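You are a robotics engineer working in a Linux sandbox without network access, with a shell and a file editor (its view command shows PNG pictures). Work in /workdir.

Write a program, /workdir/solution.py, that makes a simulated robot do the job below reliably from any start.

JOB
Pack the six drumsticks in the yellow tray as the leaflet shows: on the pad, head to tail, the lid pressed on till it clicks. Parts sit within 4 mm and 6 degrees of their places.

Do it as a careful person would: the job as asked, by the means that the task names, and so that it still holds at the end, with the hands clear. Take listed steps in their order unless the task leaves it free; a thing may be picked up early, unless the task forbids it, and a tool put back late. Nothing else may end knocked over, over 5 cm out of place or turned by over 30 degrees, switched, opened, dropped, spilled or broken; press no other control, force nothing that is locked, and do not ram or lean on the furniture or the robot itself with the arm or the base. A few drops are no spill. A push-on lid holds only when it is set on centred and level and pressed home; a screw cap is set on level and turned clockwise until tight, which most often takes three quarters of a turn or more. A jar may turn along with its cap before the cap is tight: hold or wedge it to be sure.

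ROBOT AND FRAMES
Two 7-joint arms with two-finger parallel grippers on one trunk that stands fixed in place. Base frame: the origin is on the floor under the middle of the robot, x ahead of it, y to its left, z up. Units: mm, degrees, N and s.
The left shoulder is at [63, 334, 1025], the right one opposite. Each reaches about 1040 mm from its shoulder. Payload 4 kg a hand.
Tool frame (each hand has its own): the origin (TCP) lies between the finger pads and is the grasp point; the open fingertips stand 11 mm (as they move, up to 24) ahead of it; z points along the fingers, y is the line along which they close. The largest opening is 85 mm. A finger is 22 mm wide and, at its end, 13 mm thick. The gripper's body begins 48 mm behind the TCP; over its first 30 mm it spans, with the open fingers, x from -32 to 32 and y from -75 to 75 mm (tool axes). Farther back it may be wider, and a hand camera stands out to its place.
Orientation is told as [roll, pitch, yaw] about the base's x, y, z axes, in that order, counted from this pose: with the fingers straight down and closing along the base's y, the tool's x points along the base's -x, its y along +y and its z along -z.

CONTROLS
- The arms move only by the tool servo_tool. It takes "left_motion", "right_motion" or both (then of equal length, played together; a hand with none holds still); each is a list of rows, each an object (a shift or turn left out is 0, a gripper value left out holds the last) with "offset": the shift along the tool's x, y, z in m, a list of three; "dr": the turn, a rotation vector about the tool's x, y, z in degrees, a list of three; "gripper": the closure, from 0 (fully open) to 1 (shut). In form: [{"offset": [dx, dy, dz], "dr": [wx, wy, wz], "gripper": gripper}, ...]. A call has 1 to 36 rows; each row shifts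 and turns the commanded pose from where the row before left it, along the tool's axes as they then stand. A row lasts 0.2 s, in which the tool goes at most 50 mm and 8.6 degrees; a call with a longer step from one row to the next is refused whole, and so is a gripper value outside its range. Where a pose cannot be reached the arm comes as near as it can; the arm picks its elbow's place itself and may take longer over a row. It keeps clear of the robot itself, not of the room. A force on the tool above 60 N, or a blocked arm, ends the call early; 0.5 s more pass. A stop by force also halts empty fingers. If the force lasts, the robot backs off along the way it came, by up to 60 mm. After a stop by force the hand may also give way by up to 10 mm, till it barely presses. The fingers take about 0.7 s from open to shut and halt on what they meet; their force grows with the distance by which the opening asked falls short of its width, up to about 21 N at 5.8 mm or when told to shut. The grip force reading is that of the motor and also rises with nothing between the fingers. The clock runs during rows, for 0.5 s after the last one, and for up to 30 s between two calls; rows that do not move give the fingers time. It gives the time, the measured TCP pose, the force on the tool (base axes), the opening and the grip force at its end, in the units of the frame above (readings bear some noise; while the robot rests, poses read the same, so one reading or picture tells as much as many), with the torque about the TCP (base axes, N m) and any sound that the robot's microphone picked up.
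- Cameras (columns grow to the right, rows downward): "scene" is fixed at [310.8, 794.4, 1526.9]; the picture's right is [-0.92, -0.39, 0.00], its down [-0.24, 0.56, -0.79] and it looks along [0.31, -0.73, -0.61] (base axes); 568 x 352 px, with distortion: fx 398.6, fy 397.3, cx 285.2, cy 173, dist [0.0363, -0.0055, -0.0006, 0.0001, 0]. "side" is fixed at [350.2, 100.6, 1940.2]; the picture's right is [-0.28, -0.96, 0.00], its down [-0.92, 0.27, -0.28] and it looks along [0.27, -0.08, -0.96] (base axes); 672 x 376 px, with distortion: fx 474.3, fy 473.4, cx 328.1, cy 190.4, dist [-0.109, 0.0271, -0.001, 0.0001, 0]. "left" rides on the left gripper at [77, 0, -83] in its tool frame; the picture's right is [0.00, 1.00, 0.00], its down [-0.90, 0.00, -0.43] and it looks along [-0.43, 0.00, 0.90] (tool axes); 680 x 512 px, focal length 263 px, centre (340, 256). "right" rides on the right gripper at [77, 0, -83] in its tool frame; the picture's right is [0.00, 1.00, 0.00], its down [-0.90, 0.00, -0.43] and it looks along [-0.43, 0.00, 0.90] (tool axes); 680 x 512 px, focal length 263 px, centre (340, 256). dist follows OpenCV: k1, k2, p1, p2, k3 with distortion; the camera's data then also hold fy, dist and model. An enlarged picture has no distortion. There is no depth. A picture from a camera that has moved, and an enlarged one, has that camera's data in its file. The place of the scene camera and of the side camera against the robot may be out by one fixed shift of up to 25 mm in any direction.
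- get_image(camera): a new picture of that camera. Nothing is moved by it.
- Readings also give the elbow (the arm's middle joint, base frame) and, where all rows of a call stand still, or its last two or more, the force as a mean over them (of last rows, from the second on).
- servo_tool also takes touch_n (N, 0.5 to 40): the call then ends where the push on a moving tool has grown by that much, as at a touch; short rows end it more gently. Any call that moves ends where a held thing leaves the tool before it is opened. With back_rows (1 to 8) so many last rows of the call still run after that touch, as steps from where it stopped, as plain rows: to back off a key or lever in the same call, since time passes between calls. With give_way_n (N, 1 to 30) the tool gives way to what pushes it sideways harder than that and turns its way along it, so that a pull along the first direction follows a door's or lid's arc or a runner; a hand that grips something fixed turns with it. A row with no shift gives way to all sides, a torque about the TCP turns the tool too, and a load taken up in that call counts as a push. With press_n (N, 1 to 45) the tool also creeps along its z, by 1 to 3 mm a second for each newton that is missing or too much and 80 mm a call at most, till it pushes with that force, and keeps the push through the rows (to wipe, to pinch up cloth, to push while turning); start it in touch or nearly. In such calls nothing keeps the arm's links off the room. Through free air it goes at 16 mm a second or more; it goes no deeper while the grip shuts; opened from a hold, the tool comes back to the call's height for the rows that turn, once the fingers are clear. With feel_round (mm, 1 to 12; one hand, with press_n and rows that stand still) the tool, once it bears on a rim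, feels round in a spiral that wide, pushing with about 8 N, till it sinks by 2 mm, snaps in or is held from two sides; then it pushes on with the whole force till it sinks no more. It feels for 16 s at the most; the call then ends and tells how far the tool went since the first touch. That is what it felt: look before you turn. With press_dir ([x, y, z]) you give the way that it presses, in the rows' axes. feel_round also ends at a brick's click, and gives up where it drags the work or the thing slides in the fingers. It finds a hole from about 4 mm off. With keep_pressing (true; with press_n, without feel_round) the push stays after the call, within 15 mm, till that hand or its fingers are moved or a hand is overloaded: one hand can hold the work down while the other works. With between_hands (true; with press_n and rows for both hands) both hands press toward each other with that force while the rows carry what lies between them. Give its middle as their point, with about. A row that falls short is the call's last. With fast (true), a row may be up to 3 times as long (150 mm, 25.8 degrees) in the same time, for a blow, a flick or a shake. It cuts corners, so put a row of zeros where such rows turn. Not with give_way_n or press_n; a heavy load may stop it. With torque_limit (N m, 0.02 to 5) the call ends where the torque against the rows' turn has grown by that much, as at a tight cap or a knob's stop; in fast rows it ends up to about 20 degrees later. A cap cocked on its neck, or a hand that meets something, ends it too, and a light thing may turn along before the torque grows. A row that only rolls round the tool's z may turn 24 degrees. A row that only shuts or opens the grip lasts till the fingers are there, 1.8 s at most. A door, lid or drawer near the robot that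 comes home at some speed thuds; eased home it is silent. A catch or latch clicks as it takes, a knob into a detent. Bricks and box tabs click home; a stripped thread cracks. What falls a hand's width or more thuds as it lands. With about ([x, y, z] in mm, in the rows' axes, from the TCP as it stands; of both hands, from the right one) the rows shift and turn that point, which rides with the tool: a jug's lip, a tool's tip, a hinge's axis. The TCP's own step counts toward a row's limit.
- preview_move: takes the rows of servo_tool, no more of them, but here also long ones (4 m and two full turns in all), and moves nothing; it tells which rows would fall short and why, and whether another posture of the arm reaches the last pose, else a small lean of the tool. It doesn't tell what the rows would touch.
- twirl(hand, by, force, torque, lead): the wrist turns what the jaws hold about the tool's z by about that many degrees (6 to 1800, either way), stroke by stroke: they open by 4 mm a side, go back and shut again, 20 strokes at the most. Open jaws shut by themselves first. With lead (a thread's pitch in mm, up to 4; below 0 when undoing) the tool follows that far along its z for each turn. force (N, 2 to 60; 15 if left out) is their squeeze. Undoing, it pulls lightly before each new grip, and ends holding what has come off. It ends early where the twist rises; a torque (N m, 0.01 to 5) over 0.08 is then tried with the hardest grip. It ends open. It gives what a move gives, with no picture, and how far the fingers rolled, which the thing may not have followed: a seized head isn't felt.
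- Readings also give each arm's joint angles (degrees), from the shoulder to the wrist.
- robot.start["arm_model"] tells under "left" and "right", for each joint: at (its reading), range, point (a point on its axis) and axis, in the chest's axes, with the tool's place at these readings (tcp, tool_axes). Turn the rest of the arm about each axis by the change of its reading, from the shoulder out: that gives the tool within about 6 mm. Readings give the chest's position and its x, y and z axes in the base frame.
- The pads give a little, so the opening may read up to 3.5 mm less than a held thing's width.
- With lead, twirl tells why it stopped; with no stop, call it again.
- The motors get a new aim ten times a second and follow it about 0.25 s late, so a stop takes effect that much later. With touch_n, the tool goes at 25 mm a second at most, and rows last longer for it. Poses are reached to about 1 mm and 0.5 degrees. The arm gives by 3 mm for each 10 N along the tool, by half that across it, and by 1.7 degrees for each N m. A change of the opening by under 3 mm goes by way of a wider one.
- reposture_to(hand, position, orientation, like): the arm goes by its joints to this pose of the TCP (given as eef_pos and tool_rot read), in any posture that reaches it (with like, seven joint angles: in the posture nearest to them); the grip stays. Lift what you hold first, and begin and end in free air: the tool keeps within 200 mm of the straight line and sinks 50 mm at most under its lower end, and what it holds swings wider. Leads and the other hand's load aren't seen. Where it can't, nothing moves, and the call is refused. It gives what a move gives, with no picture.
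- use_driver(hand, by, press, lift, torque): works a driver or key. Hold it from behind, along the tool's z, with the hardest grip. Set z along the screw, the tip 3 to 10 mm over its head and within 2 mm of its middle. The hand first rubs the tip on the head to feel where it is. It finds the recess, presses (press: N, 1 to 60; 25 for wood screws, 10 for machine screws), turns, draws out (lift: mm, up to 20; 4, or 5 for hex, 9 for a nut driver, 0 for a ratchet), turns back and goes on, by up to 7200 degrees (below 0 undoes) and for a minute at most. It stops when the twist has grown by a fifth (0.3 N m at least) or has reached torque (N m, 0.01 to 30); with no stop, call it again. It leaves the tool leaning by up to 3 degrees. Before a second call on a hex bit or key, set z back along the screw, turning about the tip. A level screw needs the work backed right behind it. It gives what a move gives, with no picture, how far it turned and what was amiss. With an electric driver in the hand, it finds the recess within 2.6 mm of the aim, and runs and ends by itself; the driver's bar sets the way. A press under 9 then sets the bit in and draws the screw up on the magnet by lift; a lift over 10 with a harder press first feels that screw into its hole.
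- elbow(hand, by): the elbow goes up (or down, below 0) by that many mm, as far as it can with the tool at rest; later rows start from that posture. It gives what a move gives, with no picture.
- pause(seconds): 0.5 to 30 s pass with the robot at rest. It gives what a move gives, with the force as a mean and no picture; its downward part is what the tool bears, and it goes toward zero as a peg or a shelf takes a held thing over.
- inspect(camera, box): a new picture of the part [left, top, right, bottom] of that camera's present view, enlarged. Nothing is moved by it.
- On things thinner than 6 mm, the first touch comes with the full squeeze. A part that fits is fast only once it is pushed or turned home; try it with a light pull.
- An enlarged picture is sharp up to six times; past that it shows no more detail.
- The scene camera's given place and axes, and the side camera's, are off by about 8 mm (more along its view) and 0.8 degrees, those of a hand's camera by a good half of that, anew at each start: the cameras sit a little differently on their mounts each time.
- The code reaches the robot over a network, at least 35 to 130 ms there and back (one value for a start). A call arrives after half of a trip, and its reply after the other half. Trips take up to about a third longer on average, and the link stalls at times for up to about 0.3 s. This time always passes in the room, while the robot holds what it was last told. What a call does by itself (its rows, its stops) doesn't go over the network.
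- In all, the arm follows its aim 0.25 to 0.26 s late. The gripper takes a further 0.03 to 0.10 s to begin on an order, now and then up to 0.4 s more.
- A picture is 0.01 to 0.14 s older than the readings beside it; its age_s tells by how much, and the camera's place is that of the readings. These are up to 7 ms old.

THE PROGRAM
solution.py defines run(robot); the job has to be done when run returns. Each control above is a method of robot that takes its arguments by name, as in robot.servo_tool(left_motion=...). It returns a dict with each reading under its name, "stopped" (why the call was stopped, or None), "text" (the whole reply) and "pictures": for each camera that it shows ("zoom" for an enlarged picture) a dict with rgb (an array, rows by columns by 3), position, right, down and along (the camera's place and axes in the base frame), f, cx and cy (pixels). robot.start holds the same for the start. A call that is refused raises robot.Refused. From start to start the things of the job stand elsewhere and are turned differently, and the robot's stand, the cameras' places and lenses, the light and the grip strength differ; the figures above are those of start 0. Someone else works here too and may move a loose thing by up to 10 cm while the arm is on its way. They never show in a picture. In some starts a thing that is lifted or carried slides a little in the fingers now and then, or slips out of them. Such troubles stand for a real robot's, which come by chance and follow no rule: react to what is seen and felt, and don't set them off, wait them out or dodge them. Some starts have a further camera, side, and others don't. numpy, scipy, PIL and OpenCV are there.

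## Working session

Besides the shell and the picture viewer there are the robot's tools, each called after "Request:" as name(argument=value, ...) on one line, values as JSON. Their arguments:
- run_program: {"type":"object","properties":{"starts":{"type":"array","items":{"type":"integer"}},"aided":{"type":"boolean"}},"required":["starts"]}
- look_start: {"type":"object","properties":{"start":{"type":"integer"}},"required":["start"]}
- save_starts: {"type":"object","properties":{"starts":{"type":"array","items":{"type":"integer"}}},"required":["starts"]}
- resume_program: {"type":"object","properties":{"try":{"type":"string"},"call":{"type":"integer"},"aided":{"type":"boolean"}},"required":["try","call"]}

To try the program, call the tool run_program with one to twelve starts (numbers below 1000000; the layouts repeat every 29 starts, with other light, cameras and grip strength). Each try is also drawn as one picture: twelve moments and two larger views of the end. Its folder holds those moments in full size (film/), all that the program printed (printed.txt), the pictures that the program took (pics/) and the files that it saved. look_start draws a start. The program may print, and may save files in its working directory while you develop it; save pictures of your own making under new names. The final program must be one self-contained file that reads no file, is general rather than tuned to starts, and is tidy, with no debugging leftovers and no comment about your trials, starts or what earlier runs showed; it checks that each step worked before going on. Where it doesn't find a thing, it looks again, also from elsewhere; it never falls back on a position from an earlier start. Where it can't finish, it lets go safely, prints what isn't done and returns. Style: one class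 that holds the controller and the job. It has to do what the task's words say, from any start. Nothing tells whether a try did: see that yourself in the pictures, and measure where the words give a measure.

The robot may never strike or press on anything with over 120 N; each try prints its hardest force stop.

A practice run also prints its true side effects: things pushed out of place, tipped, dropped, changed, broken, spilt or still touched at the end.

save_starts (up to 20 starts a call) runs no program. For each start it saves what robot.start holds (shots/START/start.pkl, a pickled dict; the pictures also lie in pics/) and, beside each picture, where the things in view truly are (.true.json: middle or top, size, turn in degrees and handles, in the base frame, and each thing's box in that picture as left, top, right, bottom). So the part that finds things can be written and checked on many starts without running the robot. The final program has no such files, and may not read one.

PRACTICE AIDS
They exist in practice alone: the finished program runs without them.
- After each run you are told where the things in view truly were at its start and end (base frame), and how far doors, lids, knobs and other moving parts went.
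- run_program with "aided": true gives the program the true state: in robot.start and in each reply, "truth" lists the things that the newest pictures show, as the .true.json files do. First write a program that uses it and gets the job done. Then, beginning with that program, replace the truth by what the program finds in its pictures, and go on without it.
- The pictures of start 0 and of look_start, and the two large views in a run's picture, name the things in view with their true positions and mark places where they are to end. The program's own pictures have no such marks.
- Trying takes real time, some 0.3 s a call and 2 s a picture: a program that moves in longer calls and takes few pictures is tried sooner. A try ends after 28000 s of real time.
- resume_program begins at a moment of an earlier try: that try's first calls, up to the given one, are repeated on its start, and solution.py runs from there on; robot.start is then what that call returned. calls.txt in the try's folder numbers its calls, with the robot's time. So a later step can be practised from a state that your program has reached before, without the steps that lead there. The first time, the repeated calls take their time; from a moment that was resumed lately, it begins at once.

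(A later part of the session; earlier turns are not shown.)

```bash
cd /workdir; cat dev/mont.py dev/cal.py dev/shape.py dev/truth.py dev/leaf.py; python3 -c "
import pickle,cv2,numpy as np
for r in ('008_start0','008_start4'):
    S=pickle.load(open('runs/%s/shots.pkl'%r,'rb'))
    print(len(S), [s['tag'] for s in S][:14], S[0].keys())
    def m(idx,name,cols=3):
        ims=[cv2.cvtColor(S[i]['rgb'],cv2.COLOR_RGB2BGR) for i in idx]
        for im,i in zip(ims,idx): cv2.putText(im,S[i]['tag'],(5,20),0,0.7,(0,0,255),2)
        while len(ims)%cols: ims.append(ims[0]*0)
        cv2.imwrite('view/'+name,np.vstack([np.hstack(ims[i:i+cols]) for i in range(0,len(ims),cols)]))
    m(range(6),r+'_pad.png'); m(range(6,12),r+'_leg0.png'); m(range(30,36),r+'_leg3.png'); m(range(42,len(S)),r+'_lid.png')
"
```

```text
import sys
from PIL import Image, ImageDraw
# mont.py out cols scale rot files...
out, cols, sc, rt = sys.argv[1], int(sys.argv[2]), float(sys.argv[3]), int(sys.argv[4])
fs = sys.argv[5:]
ims=[Image.open(f).convert('RGB') for f in fs]
W,H=int(max(i.width for i in ims)*sc),int(max(i.height for i in ims)*sc)
M=Image.new('RGB',(cols*W,((len(fs)+cols-1)//cols)*H))
for k,(f,im) in enumerate(zip(fs,ims)):
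    if rt: im=im.rotate(180)
    im=im.resize((int(im.width*sc),int(im.height*sc)),Image.LANCZOS)
    ImageDraw.Draw(im).text((3,3),f.split('/')[-1],fill=(0,255,0))
    M.paste(im,((k%cols)*W,(k//cols)*H))
M.save(out)
import sys; sys.path.insert(0,'/workdir/dev')
from base import *
from scipy.ndimage import map_coordinates
from scipy.optimize import least_squares
def camframe(s): return frame(s['position'], Rot.from_matrix(np.array([s['right'], s['down'], s['along']]).T).as_matrix())
def nudge(v): return frame(v[:3], turn(v[3:6]))
def apply(T, P): return P @ T[:3,:3].T + T[:3,3]
def project(s, C, P):
    Q = apply(inv(C), P); return s['f']*Q[...,:2]/Q[...,2:] + [s['cx']-.5, s['cy']-.5]
def rect(L, W, z, m=14, n=24):
    P=[];N=[]
    for sg in (1,-1):
        for t in np.linspace(-L/2+m, L/2-m, n): P.append((t, sg*W/2, z)); N.append((0,sg,0))
        for t in np.linspace(-W/2+m, W/2-m, n*2//3): P.append((sg*L/2, t, z)); N.append((sg,0,0))
    return np.array(P), np.array(N,float)
def edges(s, C, T, P, N, F, rng):
    Pw=apply(T,P); Nw=N@T[:3,:3].T; Tw=np.cross(T[:3,2],Nw)
    u=project(s,C,Pw); t=project(s,C,Pw+Tw)-u; n=np.c_[t[:,1],-t[:,0]]; n/=np.linalg.norm(n,axis=1)[:,None]
    n*=np.sign(((project(s,C,Pw+Nw)-u)*n).sum(1))[:,None]
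    k=np.arange(-rng,rng+.01,.25); X=u[:,None]+k[None,:,None]*n[:,None]
    v=map_coordinates(F,[X[...,1],X[...,0]],order=1,mode='nearest')
    d=v[:,:-4]-v[:,4:]; j=d.argmax(1); i=np.arange(len(j))
    ok=(j>1)&(j<d.shape[1]-2)&(d[i,j]>4)&(X.min((1,2))>2)&(X[...,0].max(1)<678)&(X[...,1].max(1)<510)&(((C[:3,3]-Pw)*Nw).sum(1)<0)
    w=np.maximum(d-.6*d[i,j][:,None],0)*(np.abs(np.arange(d.shape[1])-j[:,None])<10); kk=(w*k[2:-2]).sum(1)/(w.sum(1)+1e-9)
    return ok, u+kk[:,None]*n, n
def calibrate(shots, T0, free_size=False, zfix=None):
    x=np.r_[np.zeros(6),T0,242,144]
    Fs=[cv2.GaussianBlur(s['rgb'][...,:2].min(2).astype(np.float32)-s['rgb'][...,2],(0,0),1) for s in shots]
    for rng in (25,12,5,5):
        P,N=rect(x[10],x[11],30)
        E=[edges(s,camframe(s)@nudge(x[:6]),flat(*x[6:10]),P,N,F,rng) for s,F in zip(shots,Fs)]
        def res(x,split=False):
            P,N=rect(x[10],x[11],30); r=[((project(s,camframe(s)@nudge(x[:6]),apply(flat(*x[6:10]),P))-e)*n).sum(1)[ok] for s,(ok,e,n) in zip(shots,E)]
            if split: return r
            return np.r_[np.concatenate(r), x[:3]/10, x[3:6]/1, (x[10:]-[242,144])*(0.01 if free_size else 100), 0 if zfix is None else (x[8]-zfix)*100]
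        o=least_squares(res,x,loss='soft_l1',f_scale=.5); x=o.x
    return x,[(len(r),round(float(np.sqrt(np.mean(r**2))),2)) for r in res(x,True)]
if __name__=='__main__':
    np.set_printoptions(suppress=True,precision=2,linewidth=200)
    S=pickle.load(open('/workdir/runs/007_start0/shots.pkl','rb'))
    print(inv(S[0]['tool'])@camframe(S[0]), inv(S[3]['tool'])@camframe(S[3]), inv(S[-1]['tool'])@camframe(S[-1]),sep='\n')
    out={}
    for h in ('left','right'):
        sh=[s for s in S if s['hand']==h and s['tag']=='trayz']
        if h=='right': sh=sh[1:]
        for fs,zf in ((False,None),(True,None),(True,840),(False,840)):
            x,r=calibrate(sh,[617,26,840,-38],fs,zf); print(h,x,r)
        out[h]=x[:6]
    sh=[s for s in S if s['hand']=='left' and s['tag']=='tray']; print(calibrate(sh,[617,26,840,-38],True))
    pickle.dump(out,open('/workdir/dev/cal0.pkl','wb'))
from cal import *
from scipy.interpolate import PchipInterpolator
np.set_printoptions(suppress=True,precision=1,linewidth=220)
# outline from the leaflet
o=cv2.GaussianBlur(cv2.cvtColor(cv2.imread('/workdir/view/leaf_raw.png'),cv2.COLOR_BGR2GRAY).astype(np.float32),(0,0),1)
XS=np.array([-62.5,-61.5,-59,-55,-49,-42,-34,-25,-15,-5,5,15,25,35,43,49,54,58,61,62.5])
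A0=np.array([0,6.3,11.6,16.2,20.2,22.3,23,22.3,19.9,16.6,13.4,10.9,8.7,8.0,8.5,10,12,11.2,7,0])
Y0=np.zeros(len(XS))
Z0=np.interp(XS,[-62.5,-34,-10,30,62.5],[18,18,17,12,10]); B0=A0*np.interp(XS,[-62,0,35,54],[.78,.78,.9,.8])
ST=-62.5*np.cos(np.linspace(0,np.pi,61)); AN=np.linspace(0,2*np.pi,33)
def mesh(a,b,y,z):
    th=np.arccos(-XS/62.5); t=np.linspace(0,np.pi,61)[1:-1]
    f=lambda v:PchipInterpolator(th,v)(t)[:,None]
    V=np.stack([ST[1:-1,None]+0*AN,f(y)+f(a)*np.cos(AN),f(z)+f(b)*np.sin(AN)],-1)
    du=np.gradient(V,axis=0); dv=np.stack([0*V[...,0],-f(a)*np.sin(AN),f(b)*np.cos(AN)],-1)
    N=np.cross(dv,du); return V,N/np.linalg.norm(N,axis=-1,keepdims=True)
def rimidx(V,N,eye):
    g=(N*(V-eye)).sum(-1); out=[]
    i,j=np.nonzero(g[:,:-1]*g[:,1:]<0); out.append(np.c_[i,j+g[i,j]/(g[i,j]-g[i,j+1])])
    i,j=np.nonzero(g[:-1]*g[1:]<0); out.append(np.c_[i+g[i,j]/(g[i,j]-g[i+1,j]),j])
    return np.concatenate(out)
def at(V,I): return np.stack([map_coordinates(V[...,k],I.T,order=1) for k in range(3)],-1)
S=[s for s in pickle.load(open('/workdir/runs/007_start0/shots.pkl','rb')) if s['tag']=='leg']
dl=np.array([-2.58,-2.35,10.83,-0.06,-0.29,0.43])
n=len(XS)
def unpack(x):
    a=A0.copy();b=B0.copy();a[1:-1]+=x[4:n+2];b[1:-1]+=x[n+2:2*n]
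    return a,b,Y0+x[2*n:3*n],Z0+x[3*n:4*n]
x=np.r_[576,-207,844,7,np.zeros(4*n-4),np.zeros(3*len(S))]
cams=lambda x:[camframe(s)@nudge(dl+np.r_[x[4*n+3*k:4*n+3*k+3],0,0,0]) for k,s in enumerate(S)]
for rng in (22,14,8,5,4):
    V,N=mesh(*unpack(x)); T=flat(*x[:4]); E=[]
    for s,C in zip(S,cams(x)):
        I=rimidx(V,N,(inv(T)@C)[:3,3]); P=apply(T,at(V,I)); u=project(s,C,P); nn=project(s,C,P+at(N,I)@T[:3,:3].T*.1)-u; nn/=np.linalg.norm(nn,axis=1)[:,None]
        F=cv2.GaussianBlur(s['rgb'].astype(np.float32),(0,0),1)
        k=np.arange(-rng,rng+.01,.25); X=u[:,None]+k[None,:,None]*nn[:,None]
        v=np.stack([map_coordinates(F[...,c],[X[...,1],X[...,0]],order=1,mode='nearest') for c in range(3)],-1)
        dd=v[:,:-4]-v[:,4:]; d=np.linalg.norm(dd,axis=-1)+2*(dd[...,0]-dd[...,2]); j=d.argmax(1); i=np.arange(len(j))
        ok=(j>0)&(j<d.shape[1]-1)&(d[i,j]>7)&(X.min((1,2))>2)&(X[...,0].max(1)<678)&(X[...,1].max(1)<510)
        E.append((I[ok],(u+k[2:-2][j][:,None]*nn)[ok],nn[ok]))
    def res(x):
        a,b,y,z=unpack(x); V,N=mesh(a,b,y,z); T=flat(*x[:4])
        r=[((project(s,C,apply(T,at(V,I)))-e)*nn).sum(1) for s,C,(I,e,nn) in zip(S,cams(x),E)]
        return np.r_[np.concatenate(r),(x[2]-844)*100,x[4:n+2]*1.0,np.diff(x[n+2:2*n])*1.5,np.diff(y,2)*4,y*.7,y[-3:]*5,y[:3]*5,np.diff(np.diff(z)/np.diff(XS))*25,x[4*n:]*6]
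    o_=least_squares(res,x,loss='soft_l1',f_scale=.7); x=o_.x; print(rng,np.median(np.abs(o_.fun)),x[:4])
a,b,y,z=unpack(x)
for nm,v in zip('x a b y z bot top'.split(),(XS,a,b,y,z,z-b,z+b)): print(nm,np.round(v,1).tolist())
print(x[4*n:])
V,N=mesh(a,b,y,z); T=flat(*x[:4]); ims=[]
for s,C,(I,e,nn) in zip(S,cams(x),E):
    im=s['rgb'][...,::-1].copy()
    for p in project(s,C,apply(T,at(V,rimidx(V,N,(inv(T)@C)[:3,3])))): cv2.circle(im,tuple(np.round(p).astype(int)),1,(0,255,0),-1)
    ims.append(im)
cv2.imwrite('/workdir/view/a.png',np.vstack([np.hstack(ims[:3]),np.hstack(ims[3:])]))
w=a*b; print('com',np.trapezoid(w*XS,XS)/np.trapezoid(w,XS), np.pi*np.trapezoid(w,XS))
import json, glob, numpy as np
def layout(i):
    T={}
    for f in sorted(glob.glob(f'/workdir/shots/{i%29}/pics/*.true.json')):
        for t in json.load(open(f))['things']: T[(t['name'],tuple(t['centre']))]=t
    g=lambda n:[t for t in T.values() if t['name']==n]
    return dict(tray=g('yellow meat tray')[0],pad=g('white soaker pad')[0],lid=g('clear pack lid')[0],legs=g('chicken drumstick'))
import cv2, numpy as np
im = cv2.imread('runs/005_start0/pics/005_zoom.png')[::-1, ::-1].copy()
g = cv2.GaussianBlur(cv2.cvtColor(im, cv2.COLOR_BGR2GRAY).astype(np.float32), (0,0), 0.7)
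from scipy.ndimage import map_coordinates
def line(p, q, n_out):
    p, q, n_out = map(lambda a: np.array(a, float)/1.3, (p, q, n_out)); n_out *= 1.3
    pts = []
    for t in np.linspace(0, 1, 30):
        c = p + t*(q-p); s = np.arange(7, -7, -0.1)
        v = map_coordinates(g, [(c[1]+s*n_out[1]), (c[0]+s*n_out[0])], order=3)
        k = np.argmax(v < v[:10].mean()-18)
        while k+1 < len(v) and v[k+1] < v[k]: k += 1
        pts.append(c + s[k]*n_out)
    vx, vy, x, y = cv2.fitLine(np.array(pts, np.float32), cv2.DIST_L1, 0, .01, .01).ravel()
    return np.cross([x, y, 1], [x+vx, y+vy, 1])
T = line((80,146),(650,146),(0,-1)); Bm = line((100,543),(640,542),(0,1))
L = line((29,200),(48,500),(-1,0)); R = line((699,200),(689,500),(1,0))
C = [np.cross(a,b) for a,b in ((T,L),(T,R),(Bm,R),(Bm,L))]; C = np.array([c[:2]/c[2] for c in C], np.float32); print(C)
S = 6
D = np.array([[-125,-76],[125,-76],[125,76],[-125,76]], np.float32)
H = cv2.getPerspectiveTransform(C, ((D+[135,85])*S).astype(np.float32))
o = cv2.warpPerspective(im, H, (270*S,170*S), flags=cv2.INTER_CUBIC)
o = np.clip(o*1.5,0,255).astype(np.uint8)
cv2.imwrite('view/leaf_raw.png', o)
gg = cv2.cvtColor(o, cv2.COLOR_BGR2GRAY).astype(float)
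from scipy.signal import find_peaks
for y in (-60,-55,-50,-45,-40,-35,-30,-15,-5,0,5,15,30,35,40,45,50,55,60):
    v = gg[(y+85)*S-1:(y+85)*S+2].mean(0); pk,_ = find_peaks(-v, prominence=12)
    print('y', y, np.round(pk/S-135,1).tolist())
for x in (-90,-54,-18,18,54,90,-72,0,72):
    v = gg[:,(x+135)*S-1:(x+135)*S+2].mean(1); pk,_ = find_peaks(-v, prominence=12)
    print('x', x, np.round(pk/S-85,1).tolist())
for x in range(-126,127,18): cv2.line(o, ((x+135)*S,0), ((x+135)*S,170*S), (255,0,0), 1)
for y in range(-60,61,20): cv2.line(o, (0,(y+85)*S), (270*S,(y+85)*S), (255,0,0), 1)
cv2.imwrite('view/a.png', o)
50 ['pad hover', 'pad gripped', 'pad lifted', 'pad over', 'pad low', 'pad placed', 'leg0 hover', 'leg0 gripped', 'leg0 lifted', 'leg0 over', 'leg0 low', 'leg0 placed', 'leg2 hover', 'leg2 gripped'] dict_keys(['position', 'right', 'down', 'along', 'f', 'cx', 'cy', 'age_s', 'rgb', 'tool', 'hand', 'tag', 'truth', 'width'])
50 ['pad hover', 'pad gripped', 'pad lifted', 'pad over', 'pad low', 'pad placed', 'leg0 hover', 'leg0 gripped', 'leg0 lifted', 'leg0 over', 'leg0 low', 'leg0 placed', 'leg2 hover', 'leg2 gripped'] dict_keys(['position', 'right', 'down', 'along', 'f', 'cx', 'cy', 'age_s', 'rgb', 'tool', 'hand', 'tag', 'truth', 'width'])
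```

View /workdir/view/008_start0_pad.png

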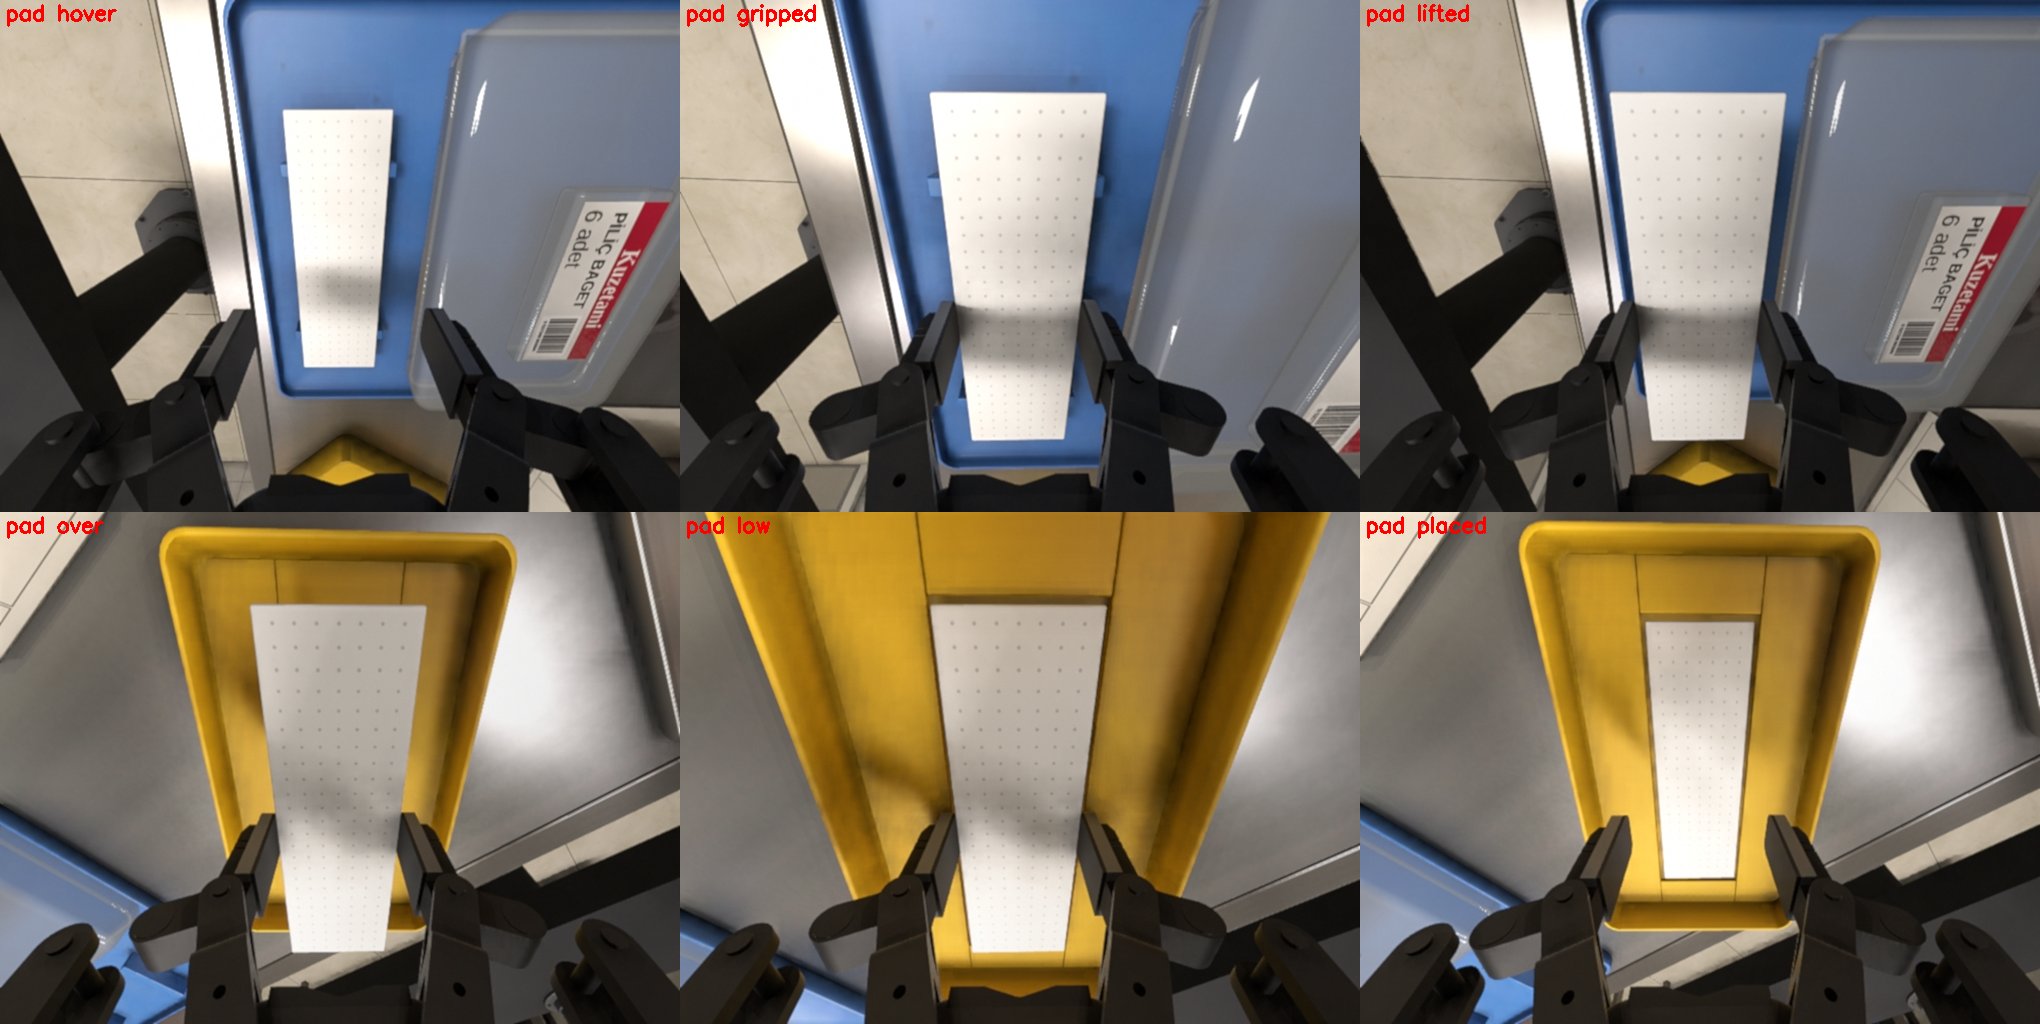

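View /workdir/view/008_start0_leg3.png

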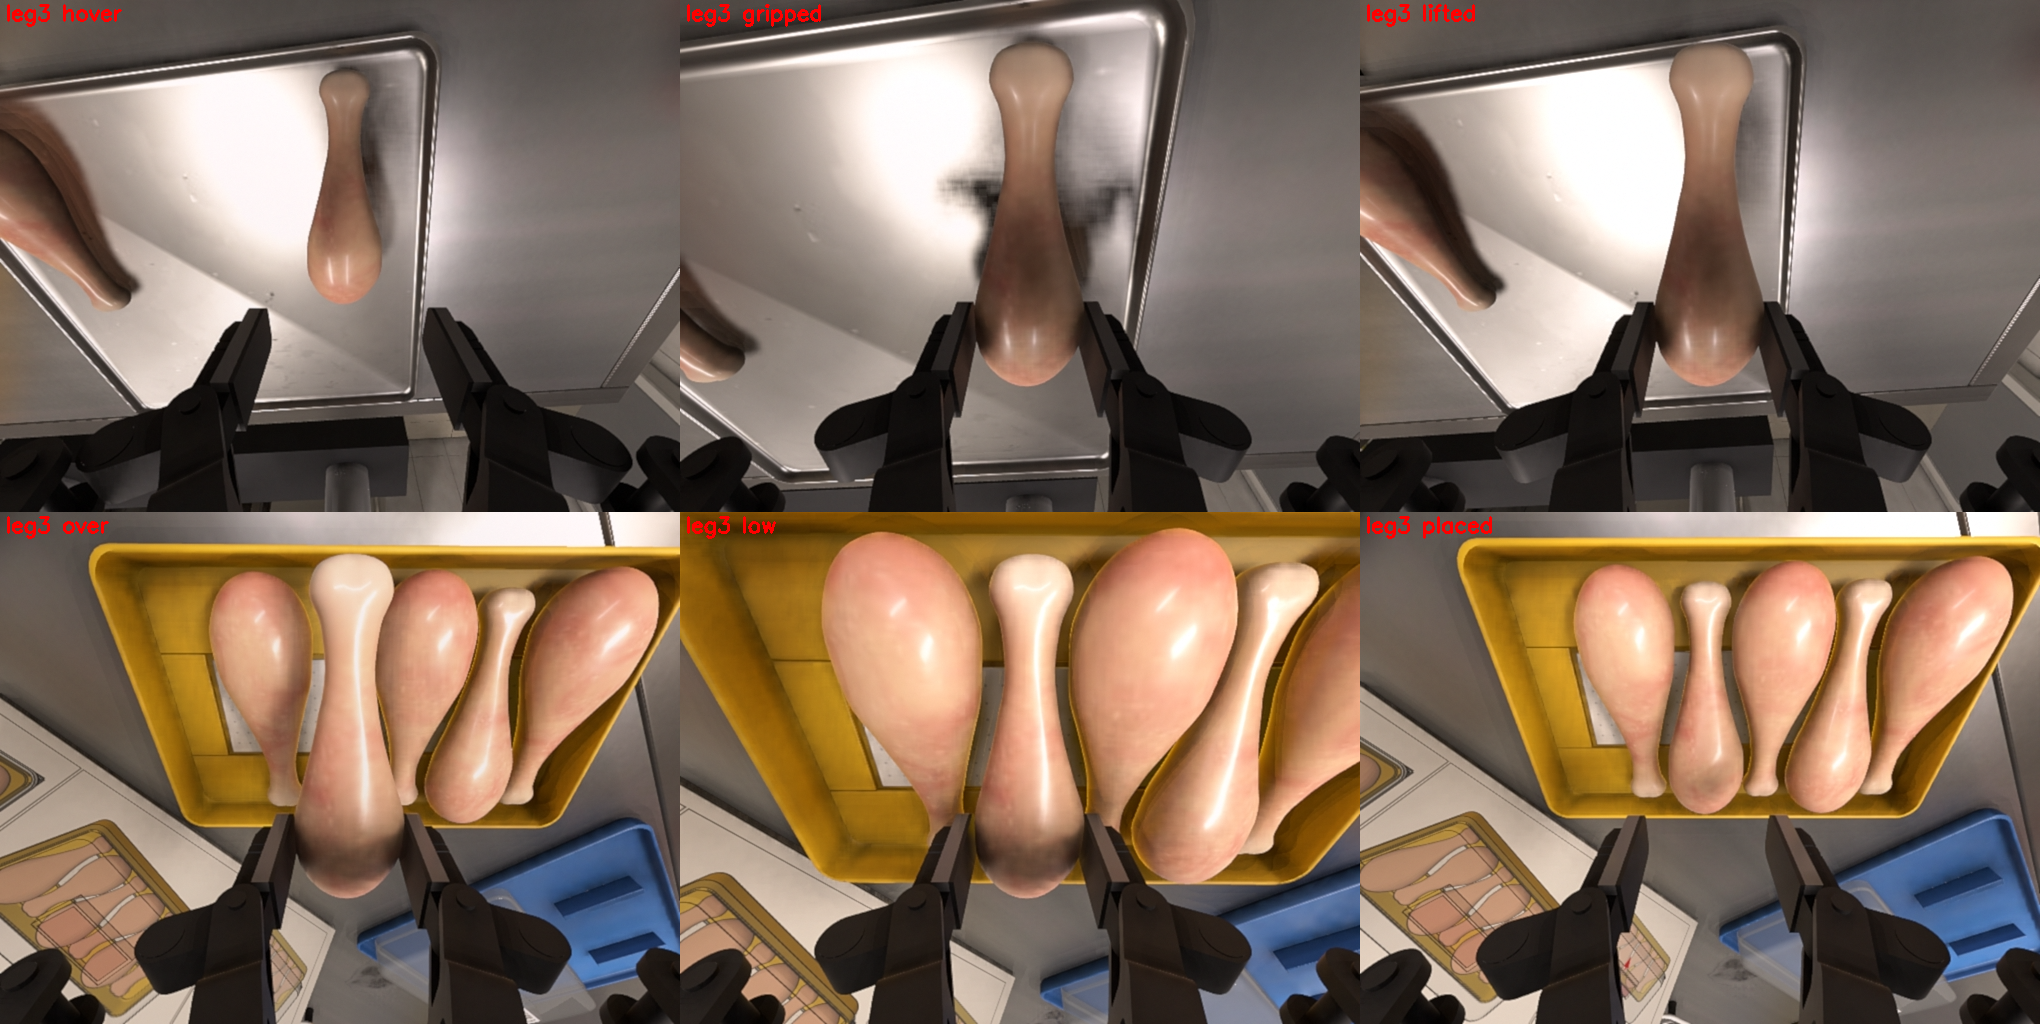

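View /workdir/view/008_start0_lid.png

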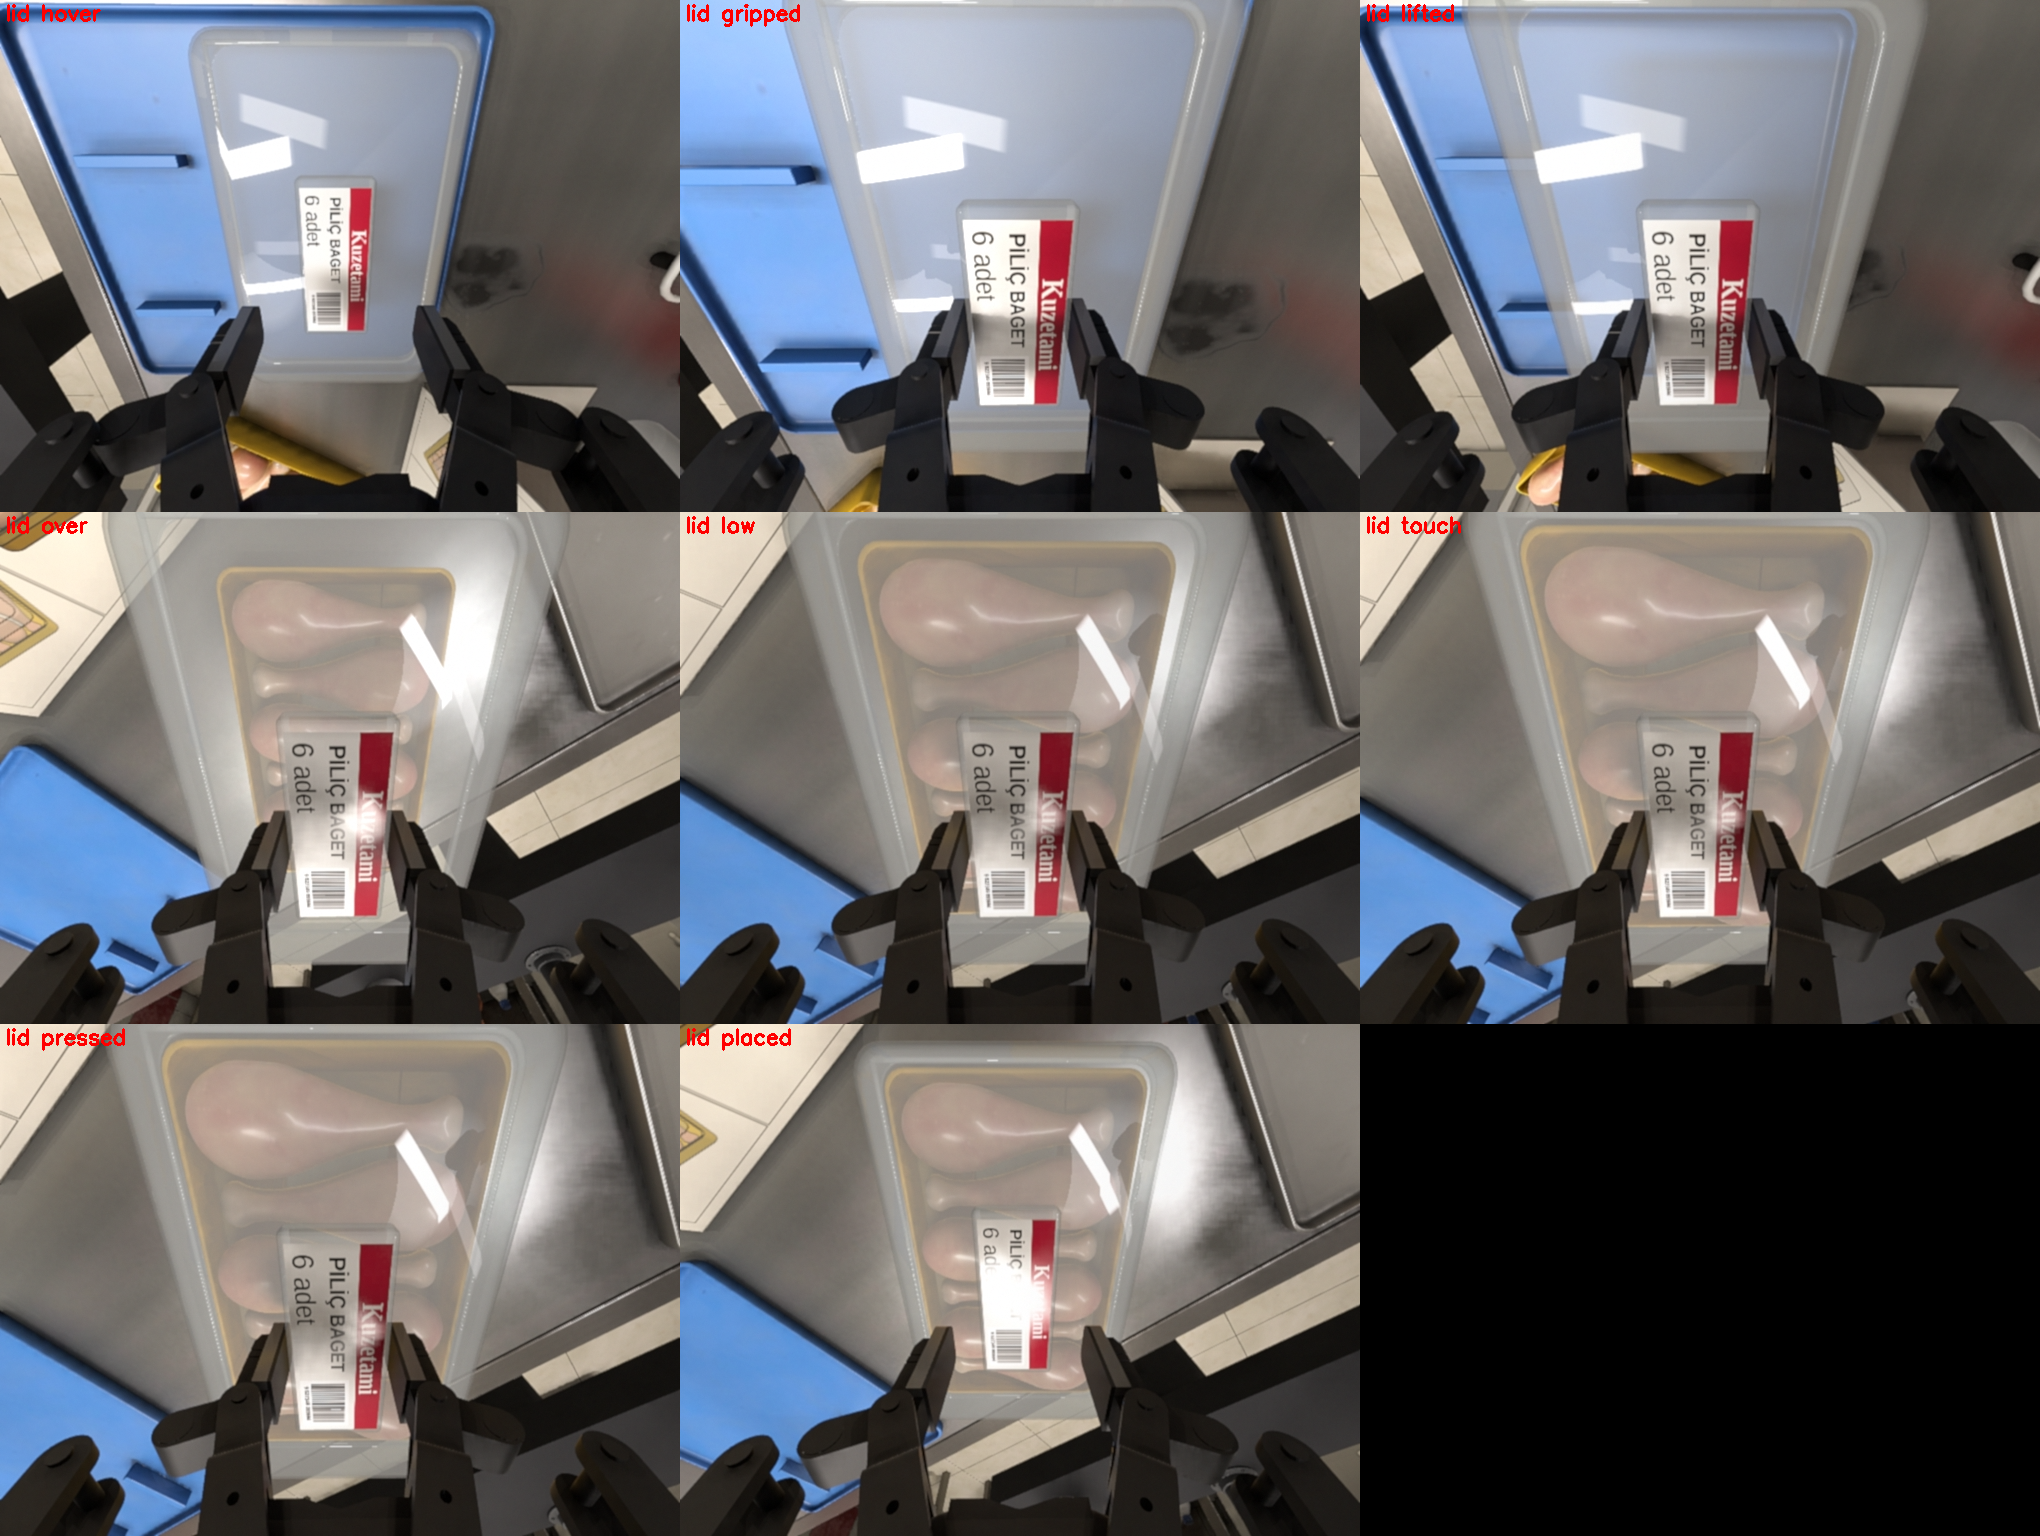

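```bash
cd /workdir; grep -A40 '== lid' runs/008_start4/printed.txt | grep -v drumstick | cut -c1-210; grep '==' runs/008_start4/printed.txt; python3 - <<'E'
import pickle
S=pickle.load(open('runs/008_start4/shots.pkl','rb'))
last=None
for s in S:
    for t in s['truth'] or []:
        if 'leaflet' in t['name']:
            if t['centre']!=last: print(s['tag'],s['hand'],t['centre'],t.get('yaw'),s['tool'][:3,3].round())
            last=t['centre']
print([t for t in S[-1]['truth'] if 'lid' in t['name'] or 'tray' in t['name']])
E
```

```text
== lid left (0, 0, 0)
r [430.2, -381.3, 1052.4] [0.1, 0.0, 179.1] err [ 0.2 -1.3  2.4] F [0.4, 0.4, 0.8] w 51.1 0.0 J567 [5.6, 76.0, 1.2] [503.  76.   7.]   t 152.6
l [687.9, 317.8, 953.7] [-0.3, 0.3, -87.9] err [ 0.9  0.8 -2.5] F [-0.2, 0.6, -0.2] w 69.9 0.0 J567 [-21.0, 85.5, -82.8] [673.  83. -93.]   t 154.9
l [686.6, 316.7, 901.1] [0.0, 0.1, -87.9] err [-0.4 -0.3 -0.1] F [0.9, 0.4, 0.0] w 69.9 0.1 J567 [-21.7, 76.8, -81.4] [654.  75. -93.]   t 157.5
l [687.5, 317.1, 900.8] [0.0, 0.1, -87.9] err None F [-0.2, 0.0, 0.7] w 46.0 31.6 J567 [-21.7, 77.0, -81.4] [654.  75. -93.]   t 159.2
l [687.2, 316.5, 956.4] [-0.4, -0.1, -87.9] err [ 0.2 -0.5  0.2] F [-0.3, -0.5, 1.0] w 46.0 30.6 J567 [-21.0, 85.7, -82.9] [674.  84. -93.]   t 160.9
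l [573.7, -17.1, 975.2] [0.1, 0.1, -91.0] err [ 0.7 -0.1 -1. ] F [-0.3, -0.1, 0.4] w 46.0 30.7 J567 [-19.0, 86.4, -113.3] [ 672.   85. -123.]   t 164.3
       yellow meat tray [ 0. -0. 15.] 0 0 [840.0, 870.0]
       clear pack lid [ -0.   1. 102.] 0 0 [918.0, 966.0]
l [573.7, -17.1, 934.4] [0.1, 0.1, -90.9] err [ 0.7 -0.1  0.2] F [0.0, 0.1, 0.3] w 46.0 30.4 J567 [-20.6, 80.3, -111.8] [ 657.   78. -123.]   t 166.7
l [573.7, -16.8, 921.1] [0.0, 0.1, -90.9] err [ 0.7  0.2 11.9] F [0.1, -0.1, -0.3] w 46.0 30.1 J567 [-20.8, 78.5, -111.5] [ 653.   76. -123.] stopped in row 18 (left hand): the force on the tool changed by as m
time: 171.1
left_eef_pos: [573.7, -16.8, 921.1]
left_tool_rot: [0.0, 0.1, -90.9]
left_ft_force: [0.1, -0.1, -0.3]
left_torque: [0.01, 0.03, -0.02]
left_gripper_width: 46.0
left_grip_force: 30.1
left_joint angles: [45.2, 49.6, 27.3, 56.1, -20.8, 78.5, -111.5]
left_elbow: [289.6, 108.2, 1292.6]
right_
       yellow meat tray [ 0. -0. 15.] 0 0 [840.0, 870.0]
       clear pack lid [ 0. -0. 48.] 0 0 [864.0, 911.0]
l [573.7, -16.8, 921.1] [0.0, 0.1, -90.9] err [0. 0. 2.] F [-0.5, 0.9, 3.3] w 46.0 31.0 J567 [-20.8, 78.5, -111.5] [ 653.   76. -123.]   t 172.1
[]
l [573.8, -16.9, 921.0] [0.0, 0.1, -91.0] err [ 0.1 -0.1  1.9] F [-0.4, 0.2, 5.9] w 46.0 31.1 J567 [-20.8, 78.5, -111.5] [ 653.   76. -123.]   t 173.1
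[]
l [573.9, -16.9, 920.9] [0.1, 0.1, -91.0] err [0.1 0.  1.9] F [-1.3, 1.2, 8.1] w 46.0 30.6 J567 [-20.8, 78.5, -111.5] [ 653.   76. -123.]   t 174.1
[]
== pad left (0, 0, 0)
== leg0 right (0, 0, 0)
== leg2 right (0, 0, 0)
== leg4 right (180, 0, 0)
== leg1 right (180, 0, 0)
== leg3 right (180, 0, 0)
== leg5 right (0, -10, 0)
== lid left (0, 0, 0)
pad over left [883.0, -19.0, 973.0] -90.0 [572. -16. 917.]
[{'name': 'yellow meat tray', 'centre': [574.0, -17.0, 855.0], 'size': [242.0, 144.0, 30.0], 'yaw': -91.0, 'tilt': 0, 'foot_top_z': [840.0, 870.0]}, {'name': 'clear pack lid', 'centre': [574.0, -17.0, 888.0], 'size': [250.0, 152.0, 47.0], 'yaw': -91.0, 'tilt': 0, 'foot_top_z': [864.0, 911.0]}, {'name': 'steel chicken tray', 'centre': [642.0, -295.0, 846.0], 'size': [280.0, 280.0, 12.0], 'yaw': -90.0, 'tilt': 0, 'foot_top_z': [840.0, 852.0]}, {'name': 'blue parts tray', 'centre': [637.0, 316.0, 849.0], 'size': [280.0, 280.0, 18.0], 'yaw': -88.0, 'tilt': 0, 'foot_top_z': [840.0, 858.0]}]
```

View /workdir/view/008_start4_pad.png

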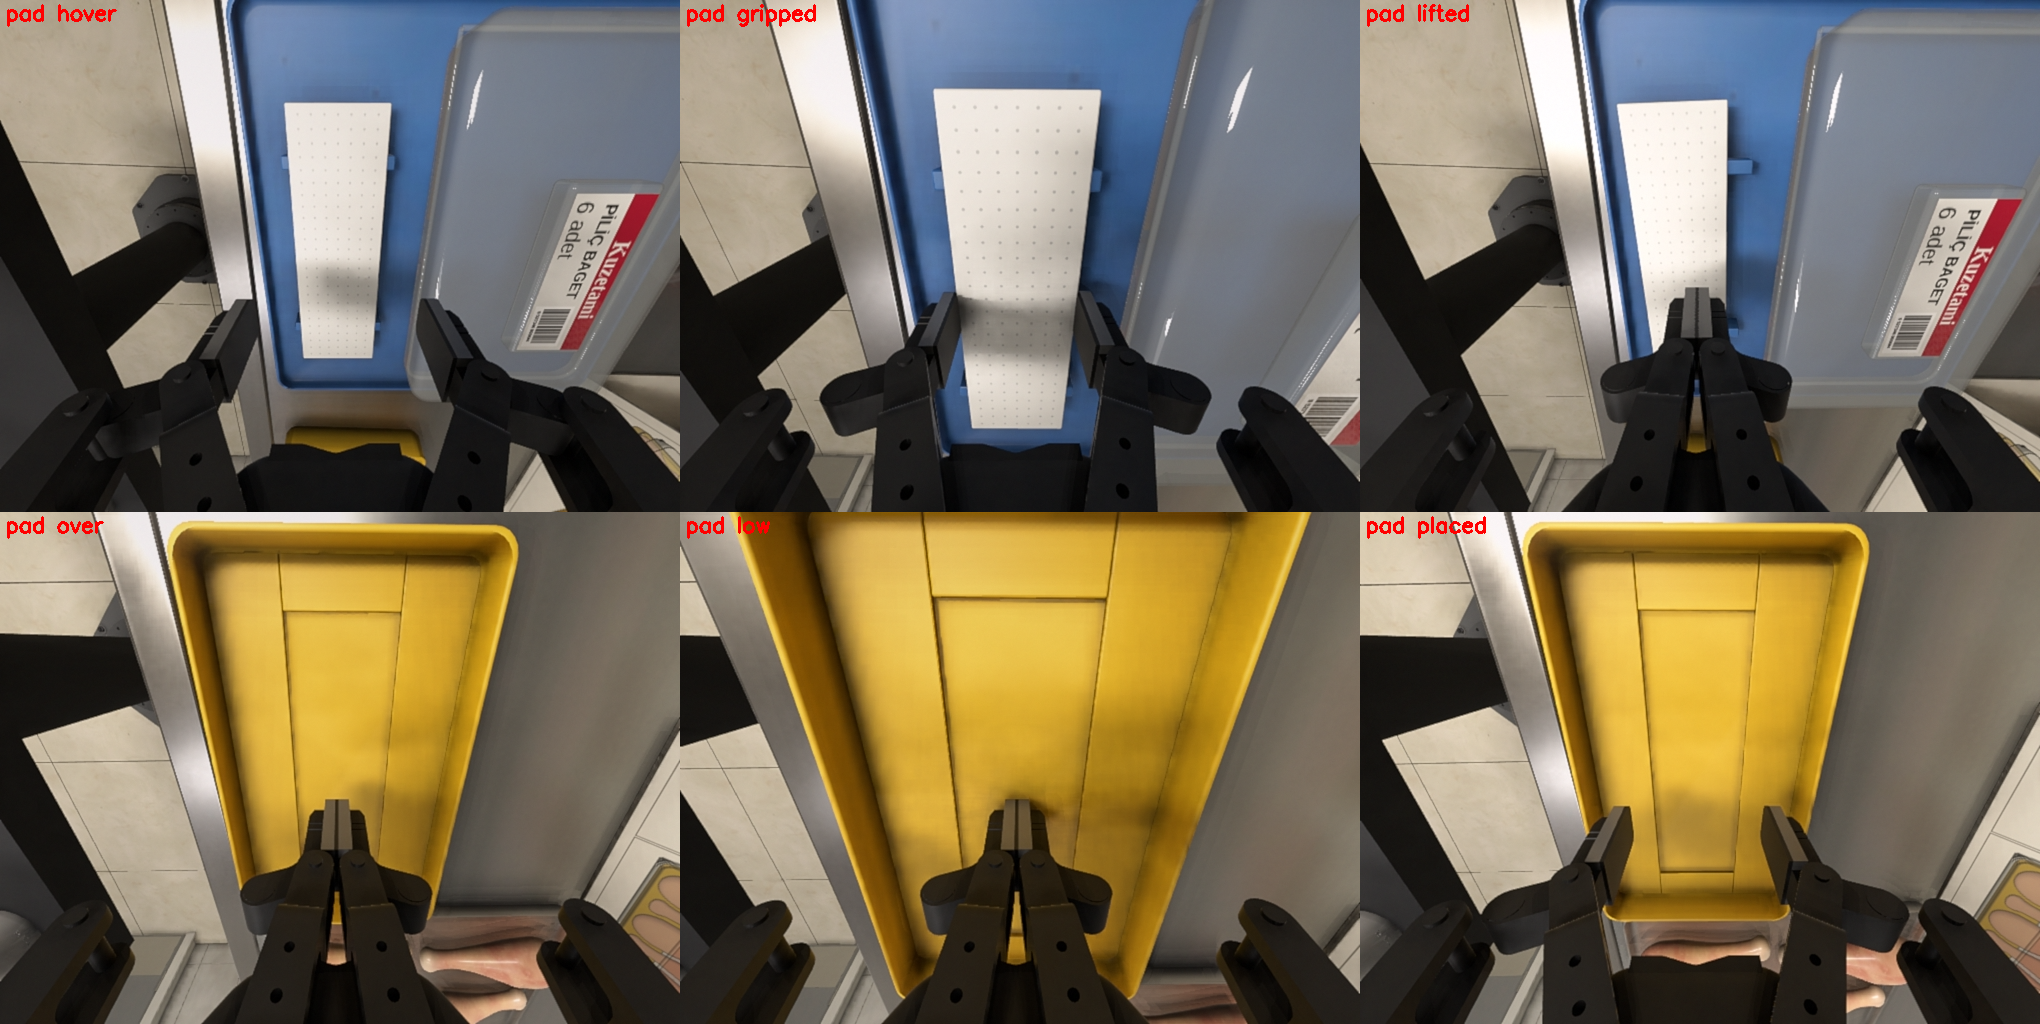

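```bash
cd /workdir; python3 - <<'E'
import json,glob
for i in range(32):
    T={}
    for f in sorted(glob.glob(f'shots/{i}/pics/*.true.json')):
        for t in json.load(open(f))['things']: T[(t['name'],tuple(t['centre']))]=t
    print(i,[(t['centre'],t['yaw'],t['size']) for t in T.values() if 'leaflet' in t['name']], [ (t['centre'][:2],t['yaw']) for t in T.values() if 'yellow meat' in t['name']])
    if i==4: print({t['name']:(t['centre'],t.get('size')) for t in T.values()})
E
grep -A60 '== lid' runs/008_start4/printed.txt | grep -v drumstick | tail -18| cut -c1-180
```

```text
0 [] [([617.0, 26.0], -38.0)]
1 [] [([630.0, 102.0], 119.0)]
2 [] [([718.0, 96.0], 85.0)]
3 [] [([631.0, 29.0], 134.0)]
4 [] [([573.0, -17.0], -91.0)]
{'yellow meat tray': ([573.0, -17.0, 855.0], [242.0, 144.0, 30.0]), 'white soaker pad': ([553.0, 313.0, 859.0], [180.0, 56.0, 3.0]), 'chicken drumstick': ([709.0, -384.0, 862.0], [125.0, 46.0, 36.0]), 'clear pack lid': ([687.0, 317.0, 867.0], [250.0, 152.0, 47.0]), 'steel chicken tray': ([642.0, -295.0, 846.0], [280.0, 280.0, 12.0]), 'blue parts tray': ([637.0, 316.0, 849.0], [280.0, 280.0, 18.0])}
5 [] [([576.0, 8.0], 99.0)]
6 [] [([591.0, 130.0], 168.0)]
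7 [] [([596.0, 95.0], -2.0)]
8 [] [([656.0, 5.0], 3.0)]
9 [] [([631.0, 15.0], 19.0)]
10 [] [([615.0, 46.0], -149.0)]
11 [] [([622.0, 31.0], 1.0)]
12 [] [([607.0, 62.0], -172.0)]
13 [] [([675.0, -9.0], 28.0)]
14 [] [([638.0, 6.0], -171.0)]
15 [] [([633.0, 12.0], -128.0)]
16 [] [([641.0, 58.0], -74.0)]
17 [] [([569.0, 5.0], -87.0)]
18 [] [([641.0, 125.0], -117.0)]
19 [] [([632.0, 32.0], 2.0)]
20 [] [([681.0, 9.0], 24.0)]
21 [] [([625.0, -40.0], 19.0)]
22 [([932.0, -10.0, 973.0], -90.0, [420.0, 193.0, 265.0])] [([643.0, 27.0], -79.0)]
23 [] [([627.0, 216.0], -12.0)]
24 [] [([639.0, 57.0], -70.0)]
25 [] [([621.0, 82.0], 23.0)]
26 [] [([667.0, 170.0], 152.0)]
27 [] [([608.0, 53.0], -4.0)]
28 [] [([687.0, 142.0], -179.0)]
29 [] [([617.0, 26.0], -38.0)]
30 [] [([630.0, 102.0], 119.0)]
31 [] [([718.0, 96.0], 85.0)]
l [573.7, -16.8, 921.1] [0.0, 0.1, -90.9] err [0. 0. 2.] F [-0.5, 0.9, 3.3] w 46.0 31.0 J567 [-20.8, 78.5, -111.5] [ 653.   76. -123.]   t 172.1
[]
l [573.8, -16.9, 921.0] [0.0, 0.1, -91.0] err [ 0.1 -0.1  1.9] F [-0.4, 0.2, 5.9] w 46.0 31.1 J567 [-20.8, 78.5, -111.5] [ 653.   76. -123.]   t 173.1
[]
l [573.9, -16.9, 920.9] [0.1, 0.1, -91.0] err [0.1 0.  1.9] F [-1.3, 1.2, 8.1] w 46.0 30.6 J567 [-20.8, 78.5, -111.5] [ 653.   76. -123.]   t 174.1
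[]
l [574.1, -17.0, 920.9] [0.1, 0.1, -91.0] err [ 0.2 -0.1  2. ] F [-2.0, 1.5, 10.6] w 46.0 31.2 J567 [-20.8, 78.5, -111.5] [ 653.   76. -123.]   t 175.1
[]
l [574.1, -17.4, 920.8] [0.1, 0.0, -91.0] err [ 0.  -0.4  1.9] F [-2.5, 2.0, 13.5] w 46.0 30.4 J567 [-20.8, 78.5, -111.4] [ 653.   76. -123.]   t 176.1
[]
l [574.2, -17.4, 920.7] [0.2, 0.0, -91.0] err [0.1 0.  1.9] F [-1.8, 1.3, 16.2] w 46.0 30.5 J567 [-20.8, 78.3, -111.4] [ 653.   76. -123.]   t 177.0
[]
       yellow meat tray [-0.  1. 15.] 0 0 [840.0, 870.0]
       clear pack lid [-0.  1. 47.] 0 0 [864.0, 911.0]
l [574.2, -17.4, 920.6] [0.1, 0.0, -90.9] err None F [0.7, 0.1, -0.7] w 60.1 0.1 J567 [-20.8, 78.4, -111.5] [ 653.   76. -123.]  {'heard': 'snap'} t 178.5
['heard: snap']
l [572.7, -16.3, 964.8] [0.2, 0.0, -90.9] err [ -0.3   0.7 -11.4] F [-0.4, 0.4, -0.4] w 60.1 0.1 J567 [-20.0, 84.6, -112.5] [ 666.   83. -123.]   t 180.1
       yellow meat tray [-0.  1. 15.] 0 0 [840.0, 870.0]
```

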